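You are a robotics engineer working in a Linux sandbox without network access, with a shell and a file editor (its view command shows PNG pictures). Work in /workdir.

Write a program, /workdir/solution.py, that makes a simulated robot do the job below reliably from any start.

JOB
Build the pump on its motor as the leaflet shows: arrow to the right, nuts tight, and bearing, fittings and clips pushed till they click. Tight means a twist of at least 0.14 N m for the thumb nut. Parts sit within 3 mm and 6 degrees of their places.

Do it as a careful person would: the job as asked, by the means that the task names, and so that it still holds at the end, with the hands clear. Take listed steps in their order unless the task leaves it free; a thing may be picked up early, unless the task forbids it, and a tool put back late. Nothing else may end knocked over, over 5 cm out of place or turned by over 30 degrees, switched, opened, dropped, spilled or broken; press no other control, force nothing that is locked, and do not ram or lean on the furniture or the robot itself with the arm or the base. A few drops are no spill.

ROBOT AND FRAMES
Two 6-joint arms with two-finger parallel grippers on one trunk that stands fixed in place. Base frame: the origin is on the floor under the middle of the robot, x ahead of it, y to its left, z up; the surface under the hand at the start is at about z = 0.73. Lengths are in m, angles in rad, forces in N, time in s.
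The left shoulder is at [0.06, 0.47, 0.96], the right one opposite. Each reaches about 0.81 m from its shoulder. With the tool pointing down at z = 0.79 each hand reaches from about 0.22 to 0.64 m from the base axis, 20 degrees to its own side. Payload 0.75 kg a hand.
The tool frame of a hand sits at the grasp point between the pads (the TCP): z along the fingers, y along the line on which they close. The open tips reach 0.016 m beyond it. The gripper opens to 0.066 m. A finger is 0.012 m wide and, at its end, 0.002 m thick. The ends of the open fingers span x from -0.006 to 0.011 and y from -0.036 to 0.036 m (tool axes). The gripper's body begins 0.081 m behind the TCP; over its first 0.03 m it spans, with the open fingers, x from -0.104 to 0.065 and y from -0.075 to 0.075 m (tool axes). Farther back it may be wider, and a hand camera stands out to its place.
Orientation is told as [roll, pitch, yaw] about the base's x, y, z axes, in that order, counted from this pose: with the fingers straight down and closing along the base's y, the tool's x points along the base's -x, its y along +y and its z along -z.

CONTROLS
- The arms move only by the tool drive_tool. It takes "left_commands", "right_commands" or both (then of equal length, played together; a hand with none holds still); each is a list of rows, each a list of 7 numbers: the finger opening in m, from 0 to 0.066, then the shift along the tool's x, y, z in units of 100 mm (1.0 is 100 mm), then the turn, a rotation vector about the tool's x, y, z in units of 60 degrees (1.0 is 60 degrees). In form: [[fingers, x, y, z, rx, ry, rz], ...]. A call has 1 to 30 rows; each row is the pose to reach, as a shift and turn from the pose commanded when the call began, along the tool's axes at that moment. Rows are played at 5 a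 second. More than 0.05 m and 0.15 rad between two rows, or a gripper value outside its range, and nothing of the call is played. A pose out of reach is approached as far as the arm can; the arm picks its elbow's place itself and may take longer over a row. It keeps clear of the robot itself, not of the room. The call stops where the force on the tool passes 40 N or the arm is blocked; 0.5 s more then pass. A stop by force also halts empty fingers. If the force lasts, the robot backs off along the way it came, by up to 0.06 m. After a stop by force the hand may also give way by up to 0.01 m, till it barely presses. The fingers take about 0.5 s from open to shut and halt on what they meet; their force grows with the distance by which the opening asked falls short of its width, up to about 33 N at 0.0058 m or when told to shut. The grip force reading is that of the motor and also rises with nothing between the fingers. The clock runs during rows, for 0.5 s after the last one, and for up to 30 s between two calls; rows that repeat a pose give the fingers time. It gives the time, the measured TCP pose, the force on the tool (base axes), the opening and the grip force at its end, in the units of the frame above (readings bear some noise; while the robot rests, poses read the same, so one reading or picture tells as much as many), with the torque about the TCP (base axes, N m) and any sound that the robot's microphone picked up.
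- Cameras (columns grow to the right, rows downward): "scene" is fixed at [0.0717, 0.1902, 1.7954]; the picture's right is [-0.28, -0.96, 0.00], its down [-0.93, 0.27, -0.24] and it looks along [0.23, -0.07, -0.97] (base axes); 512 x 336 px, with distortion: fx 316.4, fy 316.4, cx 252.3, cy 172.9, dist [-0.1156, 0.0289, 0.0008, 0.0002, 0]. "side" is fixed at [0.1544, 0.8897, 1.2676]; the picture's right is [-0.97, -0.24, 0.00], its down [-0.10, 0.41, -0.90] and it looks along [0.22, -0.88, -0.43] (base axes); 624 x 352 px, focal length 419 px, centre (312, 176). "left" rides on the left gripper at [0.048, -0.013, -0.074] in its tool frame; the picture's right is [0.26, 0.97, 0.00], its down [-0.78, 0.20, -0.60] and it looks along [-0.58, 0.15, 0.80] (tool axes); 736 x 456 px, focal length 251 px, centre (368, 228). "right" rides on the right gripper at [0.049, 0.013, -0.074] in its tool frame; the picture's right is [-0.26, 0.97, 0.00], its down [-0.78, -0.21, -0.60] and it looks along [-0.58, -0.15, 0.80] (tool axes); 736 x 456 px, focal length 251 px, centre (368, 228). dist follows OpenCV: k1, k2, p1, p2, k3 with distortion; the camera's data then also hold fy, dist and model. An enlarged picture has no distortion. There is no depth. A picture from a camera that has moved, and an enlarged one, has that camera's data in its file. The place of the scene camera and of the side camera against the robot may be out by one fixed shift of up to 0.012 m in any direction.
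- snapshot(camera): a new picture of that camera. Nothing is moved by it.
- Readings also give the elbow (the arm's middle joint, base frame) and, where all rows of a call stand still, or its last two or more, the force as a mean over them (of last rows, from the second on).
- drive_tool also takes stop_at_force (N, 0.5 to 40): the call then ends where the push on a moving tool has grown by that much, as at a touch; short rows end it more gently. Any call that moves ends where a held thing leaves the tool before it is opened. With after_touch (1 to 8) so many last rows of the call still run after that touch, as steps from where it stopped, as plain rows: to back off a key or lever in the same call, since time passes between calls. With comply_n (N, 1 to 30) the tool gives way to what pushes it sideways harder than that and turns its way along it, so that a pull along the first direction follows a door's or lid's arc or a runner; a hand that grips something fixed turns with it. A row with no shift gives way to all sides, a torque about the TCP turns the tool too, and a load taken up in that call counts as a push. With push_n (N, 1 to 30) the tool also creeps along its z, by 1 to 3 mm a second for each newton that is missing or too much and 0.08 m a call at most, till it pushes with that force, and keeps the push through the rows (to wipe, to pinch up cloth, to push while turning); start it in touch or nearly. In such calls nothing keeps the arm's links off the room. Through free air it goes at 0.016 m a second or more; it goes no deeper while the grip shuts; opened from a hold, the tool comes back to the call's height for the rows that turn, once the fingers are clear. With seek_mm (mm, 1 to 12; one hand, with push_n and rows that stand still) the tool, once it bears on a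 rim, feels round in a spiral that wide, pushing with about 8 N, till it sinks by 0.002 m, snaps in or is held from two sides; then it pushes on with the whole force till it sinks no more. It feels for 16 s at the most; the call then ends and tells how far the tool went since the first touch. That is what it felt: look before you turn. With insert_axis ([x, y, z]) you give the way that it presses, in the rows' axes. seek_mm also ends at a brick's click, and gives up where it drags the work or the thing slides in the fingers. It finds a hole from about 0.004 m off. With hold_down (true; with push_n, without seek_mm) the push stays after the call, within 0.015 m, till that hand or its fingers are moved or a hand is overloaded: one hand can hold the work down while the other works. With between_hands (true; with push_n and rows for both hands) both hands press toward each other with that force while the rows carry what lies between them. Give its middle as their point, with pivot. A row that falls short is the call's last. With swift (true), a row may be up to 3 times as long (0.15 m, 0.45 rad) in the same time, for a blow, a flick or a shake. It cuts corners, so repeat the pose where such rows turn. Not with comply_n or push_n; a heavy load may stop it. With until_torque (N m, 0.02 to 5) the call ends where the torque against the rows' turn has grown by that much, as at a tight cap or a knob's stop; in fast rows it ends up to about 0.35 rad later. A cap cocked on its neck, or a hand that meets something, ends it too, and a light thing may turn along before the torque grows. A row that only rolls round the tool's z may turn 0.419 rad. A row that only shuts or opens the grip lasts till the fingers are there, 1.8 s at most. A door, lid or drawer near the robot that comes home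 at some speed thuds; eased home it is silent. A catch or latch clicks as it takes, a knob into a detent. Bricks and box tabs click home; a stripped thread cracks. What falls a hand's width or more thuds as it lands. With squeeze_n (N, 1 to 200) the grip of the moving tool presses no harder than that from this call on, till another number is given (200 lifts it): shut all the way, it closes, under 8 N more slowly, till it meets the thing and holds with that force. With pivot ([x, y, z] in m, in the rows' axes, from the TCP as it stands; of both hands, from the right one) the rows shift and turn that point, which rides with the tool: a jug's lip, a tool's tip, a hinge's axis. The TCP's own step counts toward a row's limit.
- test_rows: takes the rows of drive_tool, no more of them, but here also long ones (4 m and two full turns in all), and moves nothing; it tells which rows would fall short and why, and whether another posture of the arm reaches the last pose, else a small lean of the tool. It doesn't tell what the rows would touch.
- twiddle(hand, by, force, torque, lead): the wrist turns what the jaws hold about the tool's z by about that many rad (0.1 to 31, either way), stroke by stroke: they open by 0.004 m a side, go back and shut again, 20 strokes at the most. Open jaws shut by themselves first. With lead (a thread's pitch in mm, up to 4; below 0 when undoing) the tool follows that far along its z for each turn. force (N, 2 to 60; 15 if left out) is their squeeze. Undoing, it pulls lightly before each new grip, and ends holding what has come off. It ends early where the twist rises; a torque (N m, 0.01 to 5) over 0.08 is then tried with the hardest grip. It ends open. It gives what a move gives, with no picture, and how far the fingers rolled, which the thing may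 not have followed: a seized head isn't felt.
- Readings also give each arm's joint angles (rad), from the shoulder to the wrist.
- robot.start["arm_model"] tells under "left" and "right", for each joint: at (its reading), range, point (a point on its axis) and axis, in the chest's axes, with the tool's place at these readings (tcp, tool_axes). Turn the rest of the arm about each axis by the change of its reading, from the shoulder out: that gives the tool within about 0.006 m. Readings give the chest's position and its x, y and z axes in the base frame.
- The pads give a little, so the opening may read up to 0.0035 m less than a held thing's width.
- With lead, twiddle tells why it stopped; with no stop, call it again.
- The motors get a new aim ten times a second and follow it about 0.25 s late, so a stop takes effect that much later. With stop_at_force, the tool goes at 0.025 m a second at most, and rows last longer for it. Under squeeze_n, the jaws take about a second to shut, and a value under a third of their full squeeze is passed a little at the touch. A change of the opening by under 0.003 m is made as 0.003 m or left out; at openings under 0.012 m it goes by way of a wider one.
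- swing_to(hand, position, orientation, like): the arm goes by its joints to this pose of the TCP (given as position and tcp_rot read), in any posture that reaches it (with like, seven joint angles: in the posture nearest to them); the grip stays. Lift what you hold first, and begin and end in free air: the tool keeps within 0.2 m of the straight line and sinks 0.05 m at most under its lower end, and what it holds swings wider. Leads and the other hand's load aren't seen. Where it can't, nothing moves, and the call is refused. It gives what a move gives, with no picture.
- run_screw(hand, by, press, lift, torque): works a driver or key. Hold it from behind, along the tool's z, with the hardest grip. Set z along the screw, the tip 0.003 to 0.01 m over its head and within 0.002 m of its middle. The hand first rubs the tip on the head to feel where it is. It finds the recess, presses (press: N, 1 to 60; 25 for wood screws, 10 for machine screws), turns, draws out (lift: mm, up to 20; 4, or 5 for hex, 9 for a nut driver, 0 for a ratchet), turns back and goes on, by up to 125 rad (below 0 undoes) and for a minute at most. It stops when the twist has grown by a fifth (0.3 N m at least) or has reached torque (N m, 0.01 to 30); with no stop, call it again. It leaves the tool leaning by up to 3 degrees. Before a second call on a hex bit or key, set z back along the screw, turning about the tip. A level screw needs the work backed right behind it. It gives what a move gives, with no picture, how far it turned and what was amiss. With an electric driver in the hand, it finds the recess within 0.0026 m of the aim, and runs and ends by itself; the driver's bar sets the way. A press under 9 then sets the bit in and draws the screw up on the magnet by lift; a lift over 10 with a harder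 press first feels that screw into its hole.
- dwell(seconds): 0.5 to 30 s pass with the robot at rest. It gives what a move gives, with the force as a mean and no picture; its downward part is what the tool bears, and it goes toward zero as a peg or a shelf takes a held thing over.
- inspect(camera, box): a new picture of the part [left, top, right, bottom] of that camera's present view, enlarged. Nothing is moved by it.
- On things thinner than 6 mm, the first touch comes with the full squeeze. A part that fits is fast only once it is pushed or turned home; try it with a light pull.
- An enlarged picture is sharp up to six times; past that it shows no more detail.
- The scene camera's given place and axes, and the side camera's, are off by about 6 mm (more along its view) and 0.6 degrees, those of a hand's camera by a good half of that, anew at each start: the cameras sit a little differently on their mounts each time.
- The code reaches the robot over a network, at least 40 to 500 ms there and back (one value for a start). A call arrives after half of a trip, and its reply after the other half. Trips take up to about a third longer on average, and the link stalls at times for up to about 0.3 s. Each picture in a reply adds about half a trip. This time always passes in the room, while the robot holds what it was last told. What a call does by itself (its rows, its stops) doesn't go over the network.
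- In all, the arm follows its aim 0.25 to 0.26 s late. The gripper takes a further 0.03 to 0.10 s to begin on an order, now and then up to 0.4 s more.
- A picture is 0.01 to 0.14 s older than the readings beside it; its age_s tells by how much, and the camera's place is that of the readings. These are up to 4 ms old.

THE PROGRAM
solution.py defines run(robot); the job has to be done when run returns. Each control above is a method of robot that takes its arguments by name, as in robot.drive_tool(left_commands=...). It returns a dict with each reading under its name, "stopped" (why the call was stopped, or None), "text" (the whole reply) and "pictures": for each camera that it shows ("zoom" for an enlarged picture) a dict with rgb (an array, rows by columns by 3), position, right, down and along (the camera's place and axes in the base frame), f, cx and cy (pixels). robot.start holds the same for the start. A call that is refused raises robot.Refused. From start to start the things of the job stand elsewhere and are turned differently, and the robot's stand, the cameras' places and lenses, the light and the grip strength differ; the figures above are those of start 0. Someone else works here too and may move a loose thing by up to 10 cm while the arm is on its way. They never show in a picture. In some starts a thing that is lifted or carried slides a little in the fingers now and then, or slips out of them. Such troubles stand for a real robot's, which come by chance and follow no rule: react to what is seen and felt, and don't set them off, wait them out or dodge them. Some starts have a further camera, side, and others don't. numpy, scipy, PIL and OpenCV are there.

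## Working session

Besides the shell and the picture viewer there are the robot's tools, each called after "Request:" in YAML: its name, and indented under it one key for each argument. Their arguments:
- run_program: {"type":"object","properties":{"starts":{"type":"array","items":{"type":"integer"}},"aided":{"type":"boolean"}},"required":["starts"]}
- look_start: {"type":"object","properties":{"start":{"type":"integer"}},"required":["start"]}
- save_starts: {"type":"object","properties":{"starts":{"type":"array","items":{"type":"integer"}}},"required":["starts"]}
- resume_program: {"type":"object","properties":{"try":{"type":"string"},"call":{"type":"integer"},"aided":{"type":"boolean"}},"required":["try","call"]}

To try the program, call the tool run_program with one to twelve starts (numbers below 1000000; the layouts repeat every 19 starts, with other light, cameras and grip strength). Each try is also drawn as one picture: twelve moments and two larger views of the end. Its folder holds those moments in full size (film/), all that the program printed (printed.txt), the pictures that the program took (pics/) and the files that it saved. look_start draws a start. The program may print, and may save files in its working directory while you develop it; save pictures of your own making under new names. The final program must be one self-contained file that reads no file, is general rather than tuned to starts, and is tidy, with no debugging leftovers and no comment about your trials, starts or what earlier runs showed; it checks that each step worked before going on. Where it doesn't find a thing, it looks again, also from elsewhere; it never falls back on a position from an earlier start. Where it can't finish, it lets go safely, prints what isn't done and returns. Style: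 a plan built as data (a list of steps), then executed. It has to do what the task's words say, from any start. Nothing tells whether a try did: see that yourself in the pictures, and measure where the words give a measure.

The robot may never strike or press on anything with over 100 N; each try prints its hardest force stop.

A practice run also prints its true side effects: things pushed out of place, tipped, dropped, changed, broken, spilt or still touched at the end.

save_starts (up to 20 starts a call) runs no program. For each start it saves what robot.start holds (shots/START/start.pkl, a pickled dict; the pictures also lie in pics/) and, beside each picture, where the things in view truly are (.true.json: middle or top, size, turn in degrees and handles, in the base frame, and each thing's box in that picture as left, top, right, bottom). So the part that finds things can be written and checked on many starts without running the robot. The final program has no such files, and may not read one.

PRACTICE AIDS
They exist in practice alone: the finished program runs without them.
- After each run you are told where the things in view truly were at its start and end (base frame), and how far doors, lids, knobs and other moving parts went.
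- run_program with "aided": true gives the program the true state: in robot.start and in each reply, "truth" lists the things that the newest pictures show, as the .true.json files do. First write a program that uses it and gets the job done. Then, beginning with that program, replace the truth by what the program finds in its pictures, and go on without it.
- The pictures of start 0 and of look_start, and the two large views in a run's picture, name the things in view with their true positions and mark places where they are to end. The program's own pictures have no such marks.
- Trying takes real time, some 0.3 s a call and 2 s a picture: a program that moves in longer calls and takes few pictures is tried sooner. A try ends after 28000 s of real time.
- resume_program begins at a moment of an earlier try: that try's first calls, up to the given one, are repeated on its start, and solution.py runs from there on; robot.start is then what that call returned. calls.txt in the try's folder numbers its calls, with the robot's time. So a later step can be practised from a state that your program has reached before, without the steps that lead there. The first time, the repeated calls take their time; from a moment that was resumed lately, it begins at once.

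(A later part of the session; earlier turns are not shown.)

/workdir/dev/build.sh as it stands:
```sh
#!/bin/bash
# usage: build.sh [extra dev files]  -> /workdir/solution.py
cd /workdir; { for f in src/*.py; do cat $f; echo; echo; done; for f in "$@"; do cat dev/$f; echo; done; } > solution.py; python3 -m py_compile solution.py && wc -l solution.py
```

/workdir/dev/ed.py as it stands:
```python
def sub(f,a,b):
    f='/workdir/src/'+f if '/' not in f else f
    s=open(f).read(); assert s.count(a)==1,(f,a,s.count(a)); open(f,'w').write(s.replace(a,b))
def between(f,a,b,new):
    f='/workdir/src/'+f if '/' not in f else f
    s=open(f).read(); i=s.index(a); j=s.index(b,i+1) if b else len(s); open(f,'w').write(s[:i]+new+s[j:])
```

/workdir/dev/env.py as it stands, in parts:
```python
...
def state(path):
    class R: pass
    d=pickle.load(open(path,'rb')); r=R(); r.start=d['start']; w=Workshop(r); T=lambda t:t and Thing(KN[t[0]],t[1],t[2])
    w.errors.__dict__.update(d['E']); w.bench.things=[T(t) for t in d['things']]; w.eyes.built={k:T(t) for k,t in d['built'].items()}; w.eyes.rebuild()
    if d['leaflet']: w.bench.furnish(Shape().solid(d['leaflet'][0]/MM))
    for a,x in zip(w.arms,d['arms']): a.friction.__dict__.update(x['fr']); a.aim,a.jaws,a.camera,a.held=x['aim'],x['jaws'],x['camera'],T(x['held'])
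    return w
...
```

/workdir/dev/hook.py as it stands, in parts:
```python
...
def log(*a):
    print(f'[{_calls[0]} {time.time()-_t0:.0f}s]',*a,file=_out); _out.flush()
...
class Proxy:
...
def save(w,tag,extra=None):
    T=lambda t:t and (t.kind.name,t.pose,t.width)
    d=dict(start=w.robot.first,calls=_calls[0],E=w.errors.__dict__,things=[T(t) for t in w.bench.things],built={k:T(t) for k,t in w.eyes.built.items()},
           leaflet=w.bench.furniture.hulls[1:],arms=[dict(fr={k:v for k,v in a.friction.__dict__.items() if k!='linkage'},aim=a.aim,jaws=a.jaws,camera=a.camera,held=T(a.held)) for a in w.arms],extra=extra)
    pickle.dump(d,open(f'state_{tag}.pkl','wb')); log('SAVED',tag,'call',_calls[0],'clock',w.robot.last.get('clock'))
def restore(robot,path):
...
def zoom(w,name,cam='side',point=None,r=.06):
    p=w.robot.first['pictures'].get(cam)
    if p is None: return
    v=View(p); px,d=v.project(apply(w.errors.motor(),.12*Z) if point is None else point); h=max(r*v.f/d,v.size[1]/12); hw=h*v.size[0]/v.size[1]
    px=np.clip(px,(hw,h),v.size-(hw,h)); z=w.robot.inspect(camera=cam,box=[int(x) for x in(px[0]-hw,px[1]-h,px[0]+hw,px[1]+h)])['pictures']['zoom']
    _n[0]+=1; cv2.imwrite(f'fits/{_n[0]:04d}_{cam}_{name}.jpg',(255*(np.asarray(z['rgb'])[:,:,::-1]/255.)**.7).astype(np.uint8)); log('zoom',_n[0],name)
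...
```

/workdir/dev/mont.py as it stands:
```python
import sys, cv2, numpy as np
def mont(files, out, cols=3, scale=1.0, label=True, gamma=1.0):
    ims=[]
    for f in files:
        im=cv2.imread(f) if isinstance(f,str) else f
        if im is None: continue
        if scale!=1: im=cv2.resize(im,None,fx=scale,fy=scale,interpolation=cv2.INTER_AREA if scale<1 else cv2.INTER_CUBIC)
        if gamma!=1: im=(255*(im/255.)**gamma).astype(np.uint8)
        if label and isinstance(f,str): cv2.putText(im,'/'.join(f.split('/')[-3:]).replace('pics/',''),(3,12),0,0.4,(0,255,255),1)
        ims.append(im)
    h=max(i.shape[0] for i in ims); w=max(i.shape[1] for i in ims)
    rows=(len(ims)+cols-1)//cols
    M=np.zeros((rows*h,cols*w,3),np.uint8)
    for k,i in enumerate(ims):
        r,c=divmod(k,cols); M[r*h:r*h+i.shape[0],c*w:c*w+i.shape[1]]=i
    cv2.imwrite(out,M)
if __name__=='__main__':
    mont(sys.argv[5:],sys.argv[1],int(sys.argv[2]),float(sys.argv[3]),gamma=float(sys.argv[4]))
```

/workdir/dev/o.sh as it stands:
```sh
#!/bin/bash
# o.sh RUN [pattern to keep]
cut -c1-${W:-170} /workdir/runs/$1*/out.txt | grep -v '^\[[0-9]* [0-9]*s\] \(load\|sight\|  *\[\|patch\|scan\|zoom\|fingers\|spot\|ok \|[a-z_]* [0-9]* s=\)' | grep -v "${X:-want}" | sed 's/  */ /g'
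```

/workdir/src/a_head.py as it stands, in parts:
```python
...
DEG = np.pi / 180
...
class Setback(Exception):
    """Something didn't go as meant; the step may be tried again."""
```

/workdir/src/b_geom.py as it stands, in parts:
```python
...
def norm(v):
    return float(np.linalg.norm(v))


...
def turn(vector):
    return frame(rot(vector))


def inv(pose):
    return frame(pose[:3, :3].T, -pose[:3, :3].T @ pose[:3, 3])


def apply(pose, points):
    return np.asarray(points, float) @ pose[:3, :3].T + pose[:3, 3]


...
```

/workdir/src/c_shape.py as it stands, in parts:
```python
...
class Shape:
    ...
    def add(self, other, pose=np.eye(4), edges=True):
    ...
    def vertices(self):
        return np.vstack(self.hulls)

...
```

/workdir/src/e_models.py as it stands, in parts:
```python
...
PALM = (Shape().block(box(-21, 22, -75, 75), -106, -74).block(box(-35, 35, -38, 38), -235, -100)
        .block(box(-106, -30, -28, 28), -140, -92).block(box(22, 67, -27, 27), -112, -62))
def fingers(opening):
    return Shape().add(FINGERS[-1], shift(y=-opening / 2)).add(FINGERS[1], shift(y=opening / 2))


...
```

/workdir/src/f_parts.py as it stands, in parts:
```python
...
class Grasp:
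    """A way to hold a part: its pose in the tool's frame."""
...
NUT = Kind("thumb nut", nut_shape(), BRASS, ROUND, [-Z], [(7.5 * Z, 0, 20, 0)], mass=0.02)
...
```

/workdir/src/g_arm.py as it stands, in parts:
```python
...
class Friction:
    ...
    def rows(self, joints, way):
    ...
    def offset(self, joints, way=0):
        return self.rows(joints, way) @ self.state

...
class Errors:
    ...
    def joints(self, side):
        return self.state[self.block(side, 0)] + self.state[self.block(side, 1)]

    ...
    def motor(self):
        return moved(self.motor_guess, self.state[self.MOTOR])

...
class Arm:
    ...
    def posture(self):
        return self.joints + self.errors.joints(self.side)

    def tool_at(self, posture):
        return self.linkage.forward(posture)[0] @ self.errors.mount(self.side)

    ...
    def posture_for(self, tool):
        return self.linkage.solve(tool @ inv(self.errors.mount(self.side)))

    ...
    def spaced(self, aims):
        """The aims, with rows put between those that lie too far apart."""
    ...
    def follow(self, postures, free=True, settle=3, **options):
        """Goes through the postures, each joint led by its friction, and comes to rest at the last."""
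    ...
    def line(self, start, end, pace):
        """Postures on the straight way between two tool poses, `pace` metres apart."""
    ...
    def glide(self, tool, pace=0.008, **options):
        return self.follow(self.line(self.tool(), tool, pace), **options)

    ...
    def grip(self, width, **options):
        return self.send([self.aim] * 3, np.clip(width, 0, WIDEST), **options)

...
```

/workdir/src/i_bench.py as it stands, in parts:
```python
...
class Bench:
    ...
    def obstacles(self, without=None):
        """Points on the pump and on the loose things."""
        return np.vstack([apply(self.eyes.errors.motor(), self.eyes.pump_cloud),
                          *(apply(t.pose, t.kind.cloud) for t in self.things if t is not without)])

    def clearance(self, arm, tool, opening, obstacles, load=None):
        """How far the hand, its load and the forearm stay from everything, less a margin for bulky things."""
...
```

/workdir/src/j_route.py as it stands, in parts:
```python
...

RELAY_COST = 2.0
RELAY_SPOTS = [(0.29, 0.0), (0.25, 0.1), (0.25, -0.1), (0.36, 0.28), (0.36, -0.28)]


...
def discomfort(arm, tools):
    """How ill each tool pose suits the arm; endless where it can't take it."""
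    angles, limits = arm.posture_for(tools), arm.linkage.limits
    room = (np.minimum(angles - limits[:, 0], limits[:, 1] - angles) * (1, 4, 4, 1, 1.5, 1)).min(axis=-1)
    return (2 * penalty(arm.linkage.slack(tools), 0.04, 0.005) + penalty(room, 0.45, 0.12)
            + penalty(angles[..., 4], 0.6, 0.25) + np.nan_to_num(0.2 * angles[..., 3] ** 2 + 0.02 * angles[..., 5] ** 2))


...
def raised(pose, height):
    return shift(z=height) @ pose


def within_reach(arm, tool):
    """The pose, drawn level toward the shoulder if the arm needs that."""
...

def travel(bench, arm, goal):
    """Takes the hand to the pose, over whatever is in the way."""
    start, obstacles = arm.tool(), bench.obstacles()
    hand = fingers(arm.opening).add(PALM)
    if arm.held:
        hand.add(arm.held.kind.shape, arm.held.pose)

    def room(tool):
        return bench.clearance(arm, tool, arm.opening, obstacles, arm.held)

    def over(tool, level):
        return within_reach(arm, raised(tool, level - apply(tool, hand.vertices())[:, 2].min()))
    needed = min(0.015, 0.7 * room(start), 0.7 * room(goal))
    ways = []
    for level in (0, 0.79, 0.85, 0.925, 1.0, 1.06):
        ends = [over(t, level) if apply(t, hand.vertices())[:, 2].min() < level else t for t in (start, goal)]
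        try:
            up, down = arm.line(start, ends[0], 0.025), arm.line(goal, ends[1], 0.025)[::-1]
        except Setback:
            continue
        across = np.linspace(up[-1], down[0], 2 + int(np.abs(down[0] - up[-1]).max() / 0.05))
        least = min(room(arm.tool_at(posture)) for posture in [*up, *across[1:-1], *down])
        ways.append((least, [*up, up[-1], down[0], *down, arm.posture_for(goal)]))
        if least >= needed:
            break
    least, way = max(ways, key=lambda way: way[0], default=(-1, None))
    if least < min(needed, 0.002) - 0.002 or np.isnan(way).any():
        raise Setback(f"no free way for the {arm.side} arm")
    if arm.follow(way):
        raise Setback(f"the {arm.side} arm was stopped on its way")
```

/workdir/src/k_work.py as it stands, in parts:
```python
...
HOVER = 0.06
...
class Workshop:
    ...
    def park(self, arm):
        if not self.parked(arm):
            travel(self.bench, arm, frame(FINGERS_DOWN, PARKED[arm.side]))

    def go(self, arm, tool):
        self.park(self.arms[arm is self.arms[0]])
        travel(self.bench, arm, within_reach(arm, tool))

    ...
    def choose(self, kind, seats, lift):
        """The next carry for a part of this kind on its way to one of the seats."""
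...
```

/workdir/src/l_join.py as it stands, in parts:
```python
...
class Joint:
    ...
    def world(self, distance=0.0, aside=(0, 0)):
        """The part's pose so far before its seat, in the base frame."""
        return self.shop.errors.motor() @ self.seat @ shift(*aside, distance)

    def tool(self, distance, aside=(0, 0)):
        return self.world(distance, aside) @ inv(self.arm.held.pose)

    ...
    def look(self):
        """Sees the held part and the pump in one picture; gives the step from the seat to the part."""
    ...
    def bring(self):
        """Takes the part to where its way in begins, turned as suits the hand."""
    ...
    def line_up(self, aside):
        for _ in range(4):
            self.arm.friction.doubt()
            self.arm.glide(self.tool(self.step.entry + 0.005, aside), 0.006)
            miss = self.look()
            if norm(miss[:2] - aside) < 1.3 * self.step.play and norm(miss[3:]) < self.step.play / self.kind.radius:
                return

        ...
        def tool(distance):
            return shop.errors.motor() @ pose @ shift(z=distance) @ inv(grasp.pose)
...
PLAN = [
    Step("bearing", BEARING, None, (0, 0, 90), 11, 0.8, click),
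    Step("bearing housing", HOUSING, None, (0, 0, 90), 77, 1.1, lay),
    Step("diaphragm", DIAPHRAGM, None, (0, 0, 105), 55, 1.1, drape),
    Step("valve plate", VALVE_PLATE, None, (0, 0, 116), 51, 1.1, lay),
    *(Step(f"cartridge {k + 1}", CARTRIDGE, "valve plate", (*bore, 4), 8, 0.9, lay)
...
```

Request:
resume_program:
  try: "026_start0"
  call: 381

```text
start 0: the program ran to its end; ended at 911 s after 97 calls; force stops 1, the hardest at 51 N; side effects: none; picture: runs/028_start0/film.png
truly, at the start (base frame, m): bearing housing middle [0.259, 0.318, 0.741], turned -129.0 degrees; pump diaphragm middle [0.614, 0.382, 0.735], turned 68.0 degrees; valve plate middle [0.376, 0.145, 0.736], turned -18.0 degrees; valve cartridge middle [0.248, 0.166, 0.739], turned -177.0 degrees; valve cartridge middle [0.295, 0.192, 0.739], turned 119.0 degrees; valve cartridge middle [0.541, 0.153, 0.739], turned 93.0 degrees; valve cartridge middle [0.386, -0.007, 0.736], turned -105.0 degrees; pump cover middle [0.27, -0.081, 0.745], turned -123.0 degrees; drive bearing middle [0.349, -0.015, 0.737], turned 174.0 degrees; thumb nut middle [0.363, -0.102, 0.737], turned 104.0 degrees; thumb nut middle [0.344, -0.186, 0.737], turned 27.0 degrees; thumb nut middle [0.477, -0.168, 0.737], turned -171.0 degrees; thumb nut middle [0.41, -0.11, 0.737], turned 145.0 degrees; port fitting middle [0.505, 0.257, 0.742], turned 76.0 degrees; port clip middle [0.561, -0.21, 0.737], turned 168.0 degrees; port fitting middle [0.311, -0.244, 0.742], turned 54.0 degrees
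truly, at the end (base frame, m): bearing housing middle [0.46, -0.001, 0.833], turned -90.0 degrees; pump diaphragm middle [0.459, 0.0, 0.842], turned 0.0 degrees; valve plate middle [0.46, 0.0, 0.854], turned -1.0 degrees; valve cartridge middle [0.443, -0.001, 0.861], turned -12.0 degrees; pump cover middle [0.461, 0.0, 0.876], turned -90.0 degrees; thumb nut middle [0.363, -0.102, 0.737], turned 104.0 degrees; thumb nut middle [0.344, -0.186, 0.737], turned 27.0 degrees; thumb nut middle [0.477, -0.168, 0.737], turned -171.0 degrees; thumb nut middle [0.41, -0.11, 0.737], turned 145.0 degrees; port fitting middle [0.505, 0.257, 0.742], turned 76.0 degrees; port clip middle [0.561, -0.21, 0.737], turned 168.0 degrees; port fitting middle [0.311, -0.244, 0.742], turned 54.0 degrees; port clip middle [0.459, -0.249, 0.737], turned -25.0 degrees; leaflet middle [0.731, 0.069, 0.863], turned -110.0 degrees; pump parts board middle [0.39, 0.27, 0.737], turned -90.0 degrees
```

```bash
cd /workdir && dev/o.sh 028 | tail -n +22 | head -120
```

```text
[420 88s] mark cartridge 1.01 -0.42
[420 88s] miss [1.58 1.16 1.86]
[422 91s] mark cartridge 0.89 -0.51
[422 91s] miss [1.57 1.41 1.63]
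[424 94s] mark cartridge 0.78 -0.48
[424 94s] miss [1.67 0.64 1.51]
[425 95s] grip 0.0105 32.7
[427 100s] held [ 0.06 -0.26 -0.24 -0.52 -1.89 0.65] [ 1.77 0.41 1.21 -0.61 -1.56 0.76]
[430 111s] J [-2.9 1.2 60.5 -0. -0.9 -0. ] F [ 0. -1. -1.]
[432 114s] J [-2.1 0.2 58.3 0.2 -0.2 -0. ] F [-0. 1. -1.]
[434 119s] J [ 0.4 -0.2 15.4 -0.4 -0.6 -0. ] F [ 1. 1. -1.]
[436 132s] J [-1.2 0.4 4.5 3.3 0. 0. ] F [-1. -2. -0.]
[438 149s] J [ 0.3 -1.4 2.6 -3.4 -0.3 -0. ] F [0. 1. 1.]
[440 165s] J [-0.5 -0.7 -0.3 -2.6 -0.8 -0. ] F [2. 2. 7.]
[444 178s] CHECK cartridge 4 [-0.5 -0.33 -0.69 -1.06 -1.1 -0. ]
[445 180s] SAVED cartridge_4 call 445 clock None
[445 180s] STEP cover
[445 180s] LEG cover left 30 True 0.24 [269.04 -80.03 746.52] [456.7 0.92 860.43]
[447 182s] ROBOT drive_tool stopped in row 5 (right hand): the force on the tool passed its limit at 51 N (the readings are from after the stop); the commanded pose is
[447 182s] SETBACK the right arm was stopped on its way
[448 183s] SAVED setback call 448 clock None
[450 188s] LEG cover left 30 True 0.24 [269.04 -80.03 746.52] [456.7 0.92 860.43]
[455 199s] mark cover 4.17 -5.17
[457 202s] mark cover 4.19 -5.19
[457 202s] miss [11.56 -0.54 21.48]
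[459 204s] mark cover 3.06 -4.06
[459 204s] miss [-0.52 -1.18 -0.71]
[460 206s] grip 0.057 32.9
[462 211s] held [ 0.04 1.18 -0.02 -0.11 -0.08 0.11] [-0.48 0.01 -0.73 -0.18 -0.08 0.07]
[464 219s] J [-3.2 0. 53.7 -0.4 0.1 0.2] F [-2. 1. -1.]
[466 222s] J [-0.2 -0.5 53.2 -0.3 0. -0. ] F [-2. 2. -3.]
[468 227s] J [ 0.1 -0.8 45.1 -0.2 -0.2 -0.1] F [-3. 3. -2.]
[470 232s] J [ 1.1 0.8 35.9 -0. -0.3 0. ] F [ 1. -0. 0.]
[472 237s] J [ 1.3 0.7 12.8 0.2 -0.3 0.3] F [-1. 1. -0.]
[474 246s] J [ 0.7 0.7 1. -0.2 -0.1 0.2] F [-1. 2. 2.]
[477 254s] CHECK cover [ 0.2 0.39 0.55 -0.34 1.21 0.28]
[478 255s] SAVED cover call 478 clock None
```

```bash
cd /workdir && grep "ROBOT" runs/028_start0/out.txt | cut -c1-400; f=runs/028_start0/fits; ls $f | grep side; python3 dev/mont.py dev/m.png 3 .78 1 $(ls $f/*side*) ; cd dev; cat > t41.py <<'E'
from env import *
w=state('../runs/028_start0/state_cartridge_4.pkl'); a=w.arms[1]
a.joints=a.aim-a.friction.offset(a.aim); a.opening=a.jaws; print(a.joints,a.opening)
print(inv(w.errors.motor())@a.tool())
def fake(way,**k):
    ob=w.bench.obstacles(); rows=a.spaced(np.array(way)-w.errors.joints('right'))
    for q in rows[:9]:
        T=a.tool_at(q+w.errors.joints('right')); print(q,(inv(w.errors.motor())@T)[:3,3]*1000,round(w.bench.clearance(a,T,a.opening,ob)*1000,1))
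a.follow=fake; w.park(a)
w2=state('../runs/028_start0/state_setback.pkl'); print(w2.arms[1].aim)
E
python3 t41.py
```

```text
[447 182s]    ROBOT drive_tool stopped in row 5 (right hand): the force on the tool passed its limit at 51 N (the readings are from after the stop); the commanded pose is now the measured one []
0012_side_setback.jpg
0036_side_done.jpg
0037_side_setback.jpg
0058_side_done.jpg
[ 1.147  0.711  1.278 -1.048  1.009  1.635] 0.017
[[-0.591  0.008  0.807 -0.027]
 [-0.003  1.    -0.013 -0.002]
 [-0.807 -0.01  -0.591  0.176]
 [ 0.     0.     0.     1.   ]]
[ 1.147  0.711  1.278 -1.048  1.009  1.634] [-27.201  -1.641 175.975] 4.8
[ 1.147  0.711  1.278 -1.048  1.009  1.634] [-27.201  -1.641 175.975] 4.8
[ 1.086  0.649  1.317 -0.991  1.039  1.544] [ -8.028 -37.661 191.038] 18.4
[ 1.024  0.588  1.355 -0.934  1.069  1.454] [  7.074 -74.471 205.179] 36.4
[ 0.963  0.526  1.394 -0.878  1.1    1.364] [  18.122 -111.583  218.411] 51.2
[ 0.902  0.465  1.432 -0.821  1.13   1.274] [  25.194 -148.523  230.752] 52.4
[ 0.841  0.403  1.47  -0.765  1.161  1.184] [  28.422 -184.843  242.224] 81.1
[ 0.78   0.342  1.509 -0.708  1.191  1.094] [  27.987 -220.125  252.852] 117.2
[ 0.718  0.28   1.547 -0.652  1.221  1.004] [  24.117 -253.987  262.665] 150.9
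[ 1.157  0.672  1.283 -0.987  1.011  1.506]
```

View /workdir/dev/m.png

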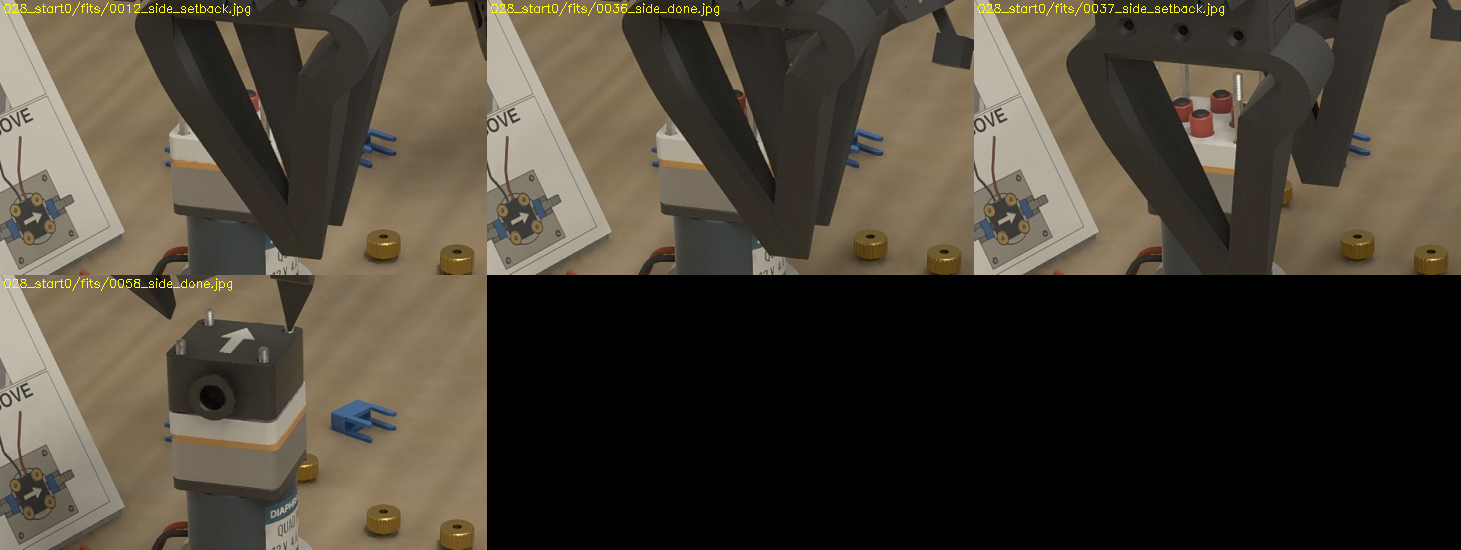

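```bash
cd /workdir && python3 - <<'E'
import sys; sys.path.insert(0,'dev')
from ed import *
between('j_route.py','def travel',None,'''def travel(bench, arm, goal):
    """Takes the hand to the pose: straight up, across over whatever is in the way, and straight down."""
    start, obstacles = arm.tool(), bench.obstacles()
    hand = fingers(arm.opening).add(PALM)
    if arm.held:
        hand.add(arm.held.kind.shape, arm.held.pose)
    hand = hand.vertices()

    def probe(posture):
        tool = arm.tool_at(posture)
        return posture, apply(tool, hand), bench.clearance(arm, tool, arm.opening, obstacles, arm.held)

    def between(a, b):
        stride, least = np.linalg.norm(a[1] - b[1], axis=1).max(), min(a[2], b[2])
        if stride < 0.008 or least < 0 or a[2] + b[2] - stride > 2 * HEADROOM:
            return least
        middle = probe((a[0] + b[0]) / 2)
        return min(between(a, middle), between(middle, b))

    def room(postures):
        probes = [probe(posture) for posture in postures]
        return min(between(a, b) for a, b in zip(probes, probes[1:]))

    def over(tool, level):
        height = level - apply(tool, hand)[:, 2].min()
        return within_reach(arm, raised(tool, height)) if height > 0 else tool
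    ends, ways = [arm.posture(), arm.posture_for(goal)], []
    if np.isnan(ends).any():
        raise Setback("out of reach")
    tightest = [min(probe(end)[2], HEADROOM) for end in ends]
    for level in (0, 0.79, 0.85, 0.925, 1.0, 1.06):
        try:
            up, down = ([end, *arm.line(tool, over(tool, level), 0.02)] for end, tool in zip(ends, (start, goal)))
        except Setback:
            continue
        spare = [room(part) - 0.5 * least + 0.001 for part, least in zip((up, down), tightest)]
        ways.append((min(*spare, 0.5 * (room([up[-1], down[-1]]) - HEADROOM)), [*up[1:], up[-1], down[-1], *down[::-1]]))
        if ways[-1][0] >= 0:
            break
    spare, way = max(ways, key=lambda way: way[0], default=(-1, None))
    if spare < -0.005:
        raise Setback(f"no free way for the {arm.side} arm")
    if arm.follow(way):
        raise Setback(f"the {arm.side} arm was stopped on its way")
''')
sub('j_route.py','RELAY_COST = 2.0\n','RELAY_COST = 2.0\nHEADROOM = 0.015\n')
E
cd dev; python3 t41.py | tail -11; cat t34.py; python3 t34.py 2>&1 | tail -22
```

```text
 [ 0.     0.     0.     1.   ]]
[ 1.147  0.686  1.262 -1.026  1.029  1.593] [-27.188  -1.626 193.172] 12.6
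[ 1.147  0.663  1.242 -1.004  1.05   1.55 ] [-27.174  -1.61  210.368] 27.9
[ 1.147  0.663  1.242 -1.004  1.05   1.55 ] [-27.174  -1.61  210.368] 27.9
[ 1.082  0.601  1.285 -0.947  1.08   1.46 ] [ -7.994 -39.893 223.332] 40.8
[ 1.018  0.539  1.327 -0.89   1.11   1.369] [  6.777 -78.825 235.411] 61.5
[ 0.953  0.476  1.37  -0.832  1.14   1.279] [  17.183 -117.879  246.622] 65.3
[ 0.888  0.414  1.413 -0.775  1.169  1.189] [  23.335 -156.547  256.985] 71.4
[ 0.824  0.352  1.455 -0.718  1.199  1.098] [  25.401 -194.351  266.523] 97.5
[ 0.759  0.29   1.498 -0.66   1.229  1.008] [  23.605 -230.847  275.261] 150.5
[ 1.157  0.672  1.283 -0.987  1.011  1.506]
from t30 import *
for s in range(19):
    arms,eyes,b=world(s); out=[]
    if s==0: print(arms[0].linkage.length,arms[0].linkage.wrist_in_tool,arms[0].linkage.shoulder,arms[0].linkage.limits)
    for x,y in STUDS:
        p=apply(eyes.errors.motor(),np.array([x,y,165])*MM); best=[]
        for a in arms:
            for lean in np.arange(0,60,2.5):
                R=leaning(heading(p-a.linkage.shoulder),lean*DEG); T=frame(R,p-R@TIP)
                if a.linkage.slack(T)>.005: break
            best.append((lean,a.side[0],np.degrees(a.posture_for(T)[4])))
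        out.append('%4.1f%s(b%2.0f)'%min(best))
    print(s,M[s][:2,3].round(3),out)
 [-3.054  3.054]
 [-1.833  2.199]
 [-3.054  3.054]]
0 [ 0.464 -0.005] ['12.5l(b81)', ' 5.0l(b89)', ' 2.5r(b92)', '10.0r(b85)']
1 [ 0.409 -0.095] [' 0.0r(b84)', ' 0.0r(b79)', ' 0.0r(b74)', ' 0.0r(b78)']
2 [0.446 0.145] [' 0.0l(b78)', ' 0.0l(b73)', ' 0.0l(b77)', ' 0.0l(b83)']
3 [0.412 0.009] [' 0.0l(b96)', ' 0.0l(b86)', ' 0.0r(b90)', ' 5.0r(b88)']
4 [0.502 0.008] ['17.5l(b75)', '10.0l(b82)', '12.5r(b81)', '20.0r(b73)']
5 [ 0.453 -0.058] [' 7.5r(b85)', ' 0.0r(b93)', ' 0.0r(b83)', ' 0.0r(b92)']
6 [ 0.456 -0.058] [' 7.5r(b86)', ' 0.0r(b93)', ' 0.0r(b84)', ' 0.0r(b93)']
7 [ 0.419 -0.103] [' 0.0r(b85)', ' 0.0r(b79)', ' 0.0r(b74)', ' 0.0r(b79)']
8 [0.421 0.091] [' 0.0l(b80)', ' 0.0l(b75)', ' 0.0l(b81)', ' 0.0l(b87)']
9 [0.412 0.095] [' 0.0l(b79)', ' 0.0l(b74)', ' 0.0l(b79)', ' 0.0l(b85)']
10 [ 0.409 -0.107] [' 0.0r(b82)', ' 0.0r(b77)', ' 0.0r(b73)', ' 0.0r(b77)']
11 [ 0.404 -0.105] [' 0.0r(b82)', ' 0.0r(b77)', ' 0.0r(b72)', ' 0.0r(b77)']
12 [0.45  0.153] [' 0.0l(b78)', ' 0.0l(b73)', ' 0.0l(b76)', ' 0.0l(b82)']
13 [ 0.461 -0.044] ['10.0r(b86)', ' 2.5r(b93)', ' 0.0r(b87)', ' 2.5r(b92)']
14 [0.417 0.201] [' 0.0l(b70)', ' 0.0l(b67)', ' 0.0l(b69)', ' 0.0l(b73)']
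15 [ 0.499 -0.195] [' 0.0r(b86)', ' 0.0r(b78)', ' 0.0r(b75)', ' 0.0r(b81)']
16 [ 0.412 -0.084] [' 0.0r(b87)', ' 0.0r(b81)', ' 0.0r(b75)', ' 0.0r(b80)']
17 [ 0.465 -0.055] ['10.0r(b83)', ' 2.5r(b90)', ' 0.0r(b86)', ' 2.5r(b90)']
18 [ 0.416 -0.093] [' 0.0r(b86)', ' 0.0r(b80)', ' 0.0r(b75)', ' 0.0r(b79)']
```

```bash
cd /workdir && cat > src/m_screw.py <<'E'
# ---------------------------------------------------------------- turning a nut

STROKE_STEP = 7.5 * DEG


class Turning(Joint):
    """The work on a thumb nut: strokes about its stud, which the hand makes at a lean where it must."""

    height = 0.0

    def at(self, hold, angle, height=None):
        """The tool's pose for a hold on the nut, so far clockwise."""
        return self.world(self.height if height is None else height) @ turn(-angle * Z) @ inv(hold)

    def sweep(self, hold):
        """The angles of the longest stroke that the arm can make with this hold."""
        arm, bench = self.arm, self.shop.bench
        angles = np.arange(-2 * np.pi, 2 * np.pi, STROKE_STEP)
        tools = np.array([self.at(hold, angle) for angle in angles])
        free = discomfort(arm, tools) < 2.2
        free[1:] &= np.abs(np.diff(arm.posture_for(tools), axis=0)).max(axis=1) < 4 * STROKE_STEP
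        obstacles = bench.obstacles()
        free[free] = [bench.clearance(arm, tool, 0.027, obstacles) > 0.002 for tool in tools[free]]
        runs = [list(run) for good, run in itertools.groupby(range(len(angles)), free.__getitem__) if good]
        return angles[max(runs, key=len, default=[])]
E
python3 - <<'E'
import sys; sys.path.insert(0,'/workdir/dev')
from ed import *
E
cat > dev/x_t.py <<'E'
def tr(w):
    t=[x for x in getattr(w.robot,'truth',[]) if 'nut' in x['name'] and x['centre'][2]>.85]
    return [(x['centre'],x['yaw'],x['tilt']) for x in t]
def run(robot):
    w,_=restore(Proxy(robot),'/workdir/runs/028_start0/state_cover.pkl')
    j=Turning(w,PLAN[11]); j.bring(); arm=j.arm; j.height=.007
    hold=arm.held.pose; A=j.sweep(hold); log('sweep',A[[0,-1]]/DEG)
    for lean in (0,7.5,15,22.5,30,37.5):
        g=Grasp(7.5*Z,0,20,0,lean*DEG,0); B=j.sweep(g.pose); log(lean,len(B)*7.5)
    j.seat=j.seat@turn(-A[0]*Z); A=A-A[0]
    w.go(arm,j.tool(j.lead)); j.look(); j.line_up(np.zeros(2)); save(w,'nut_held',(arm.side,j.seat))
    for h in (.007,.004):
        arm.glide(j.tool(h),.002,free=False); j.height=j.look()[2]; log(tr(w)); zoom(w,'nut')
    for k in range(7):
        hold=arm.held.pose
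        arm.follow(arm.posture_for(np.array([j.at(hold,a,j.height-.002) for a in A])),free=False,settle=1)
        log('TORQUE',arm.torque*100,arm.force,(arm.aim-arm.joints)*1000)
        j.height=j.look()[2]; log(tr(w))
        arm.grip(.026); held=arm.held
        arm.follow(arm.posture_for(np.array([j.at(hold,a) for a in A[::-1]])),settle=1)
        log('back',arm.torque*100)
        if k==0: zoom(w,'nut')
        arm.grip(0); log('grip',arm.opening)
    save(w,'nut7',(arm.side,j.seat,j.height))
E
dev/build.sh hook.py x_a.py x_t.py
```

```text
2048 solution.py
```

Request:
resume_program:
  try: "028_start0"
  call: 478
  aided: true

```text
start 0: the program crashed; ended at 887 s after 2 calls; force stops 6, the hardest at 60 N; side effects: none; picture: runs/029_start0/film.png
truly, at the start (base frame, m): bearing housing middle [0.259, 0.318, 0.741], turned -129.0 degrees; pump diaphragm middle [0.614, 0.382, 0.735], turned 68.0 degrees; valve plate middle [0.376, 0.145, 0.736], turned -18.0 degrees; valve cartridge middle [0.248, 0.166, 0.739], turned -177.0 degrees; valve cartridge middle [0.295, 0.192, 0.739], turned 119.0 degrees; valve cartridge middle [0.541, 0.153, 0.739], turned 93.0 degrees; valve cartridge middle [0.386, -0.007, 0.736], turned -105.0 degrees; pump cover middle [0.27, -0.081, 0.745], turned -123.0 degrees; drive bearing middle [0.349, -0.015, 0.737], turned 174.0 degrees; thumb nut middle [0.363, -0.102, 0.737], turned 104.0 degrees; thumb nut middle [0.344, -0.186, 0.737], turned 27.0 degrees; thumb nut middle [0.477, -0.168, 0.737], turned -171.0 degrees; thumb nut middle [0.41, -0.11, 0.737], turned 145.0 degrees; port fitting middle [0.505, 0.257, 0.742], turned 76.0 degrees; port clip middle [0.561, -0.21, 0.737],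 turned 168.0 degrees; port fitting middle [0.311, -0.244, 0.742], turned 54.0 degrees
truly, at the end (base frame, m): bearing housing middle [0.46, 0.0, 0.833], turned -89.0 degrees; pump diaphragm middle [0.46, -0.001, 0.842], turned 1.0 degrees; valve plate middle [0.46, 0.0, 0.854], turned 1.0 degrees; valve cartridge middle [0.461, -0.016, 0.861], turned -90.0 degrees; valve cartridge middle [0.46, 0.016, 0.863], turned -126.0 degrees; valve cartridge middle [0.476, 0.0, 0.861], turned 163.0 degrees; valve cartridge middle [0.366, -0.039, 0.736], turned 76.0 degrees; pump cover middle [0.27, -0.081, 0.745], turned -123.0 degrees; thumb nut middle [0.363, -0.102, 0.737], turned 104.0 degrees; thumb nut middle [0.344, -0.186, 0.737], turned 27.0 degrees; thumb nut middle [0.477, -0.168, 0.737], turned -171.0 degrees; thumb nut middle [0.41, -0.11, 0.737], turned 145.0 degrees; port fitting middle [0.505, 0.257, 0.742], turned 76.0 degrees; port clip middle [0.561, -0.21, 0.737], turned 168.0 degrees; port fitting middle [0.311, -0.244, 0.742], turned 54.0 degrees; port clip middle [0.459, -0.249, 0.737], turned -25.0 degrees
Traceback (most recent call last):
  File "solution.py", line 2029, in run
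    j=Turning(w,PLAN[11]); j.bring(); arm=j.arm; j.height=.007
                           ~~~~~~~^^
  File "solution.py", line 1712, in bring
    self.arm = arm = next((arm for arm in shop.arms if arm.held), None) or shop.fetch(self.kind, [self.world()], lift)
                                                                           ~~~~~~~~~~^^^^^^^^^^^^^^^^^^^^^^^^^^^^^^^^^
  File "solution.py", line 1658, in fetch
    self.pick(leg)
    ~~~~~~~~~^^^^^
  File "solution.py", line 1613, in pick
    self.go(arm, raised(leg.pick, HOVER))
    ~~~~~~~^^^^^^^^^^^^^^^^^^^^^^^^^^^^^^
  File "solution.py", line 1540, in go
    travel(self.bench, arm, within_reach(arm, tool))
    ~~~~~~^^^^^^^^^^^^^^^^^^^^^^^^^^^^^^^^^^^^^^^^^^
  File "solution.py", line 1508, in travel
    raise Setback(f"no free way for the {arm.side} arm")
<run_path>.Setback: no free way for the right arm
```

```bash
cd /workdir && dev/o.sh 029 | head -120
```

```text
[478 166s] LEG thumb nut right 15 True 0.02 [ 475.29 -167.65 736.07] [434.62 -21.02 890.37]
```

```bash
cd /workdir/dev; cat > t41.py <<'E'
from env import *
w=state('../runs/028_start0/state_cover.pkl')
for a in w.arms:
    a.joints=a.aim-a.friction.offset(a.aim); a.opening=a.jaws
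    def fake(way,a=a,**k): a.joints=way[-1]-w.errors.joints(a.side); print(a.side,len(way))
    a.follow=fake
leg=w.choose(NUT,[w.errors.motor()@PLAN[11].seat],.025*Z); a=leg.arm
print(a.tool(),a.opening,w.bench.clearance(a,a.tool(),a.opening,w.bench.obstacles()))
g=raised(leg.pick,HOVER);print(g,w.bench.clearance(a,g,a.opening,w.bench.obstacles()))
import builtins
def max(*x,**k):
    if 'default' in k: print([round(v[0],4) for v in x[0]])
    return builtins.max(*x,**k)
import env; env.max=max
w.go(a,g)
E
python3 t41.py
```

```text
LEG thumb nut right 15 True 0.02 [ 475.295 -167.651  736.067] [434.618 -21.023 890.375]
[[-1.    -0.003 -0.017  0.278]
 [-0.003  1.     0.019 -0.471]
 [ 0.017  0.019 -1.     1.053]
 [ 0.     0.     0.     1.   ]] 0.017 0.1932765756729593
[[-0.64  -0.749  0.171  0.474]
 [-0.723  0.663  0.194 -0.169]
 [-0.259  0.    -0.966  0.814]
 [ 0.     0.     0.     1.   ]] 0.05003515380498559
[-0.0031, -0.0031, -0.0031, 0.0054]
left 6
[0.0175]
right 5
```

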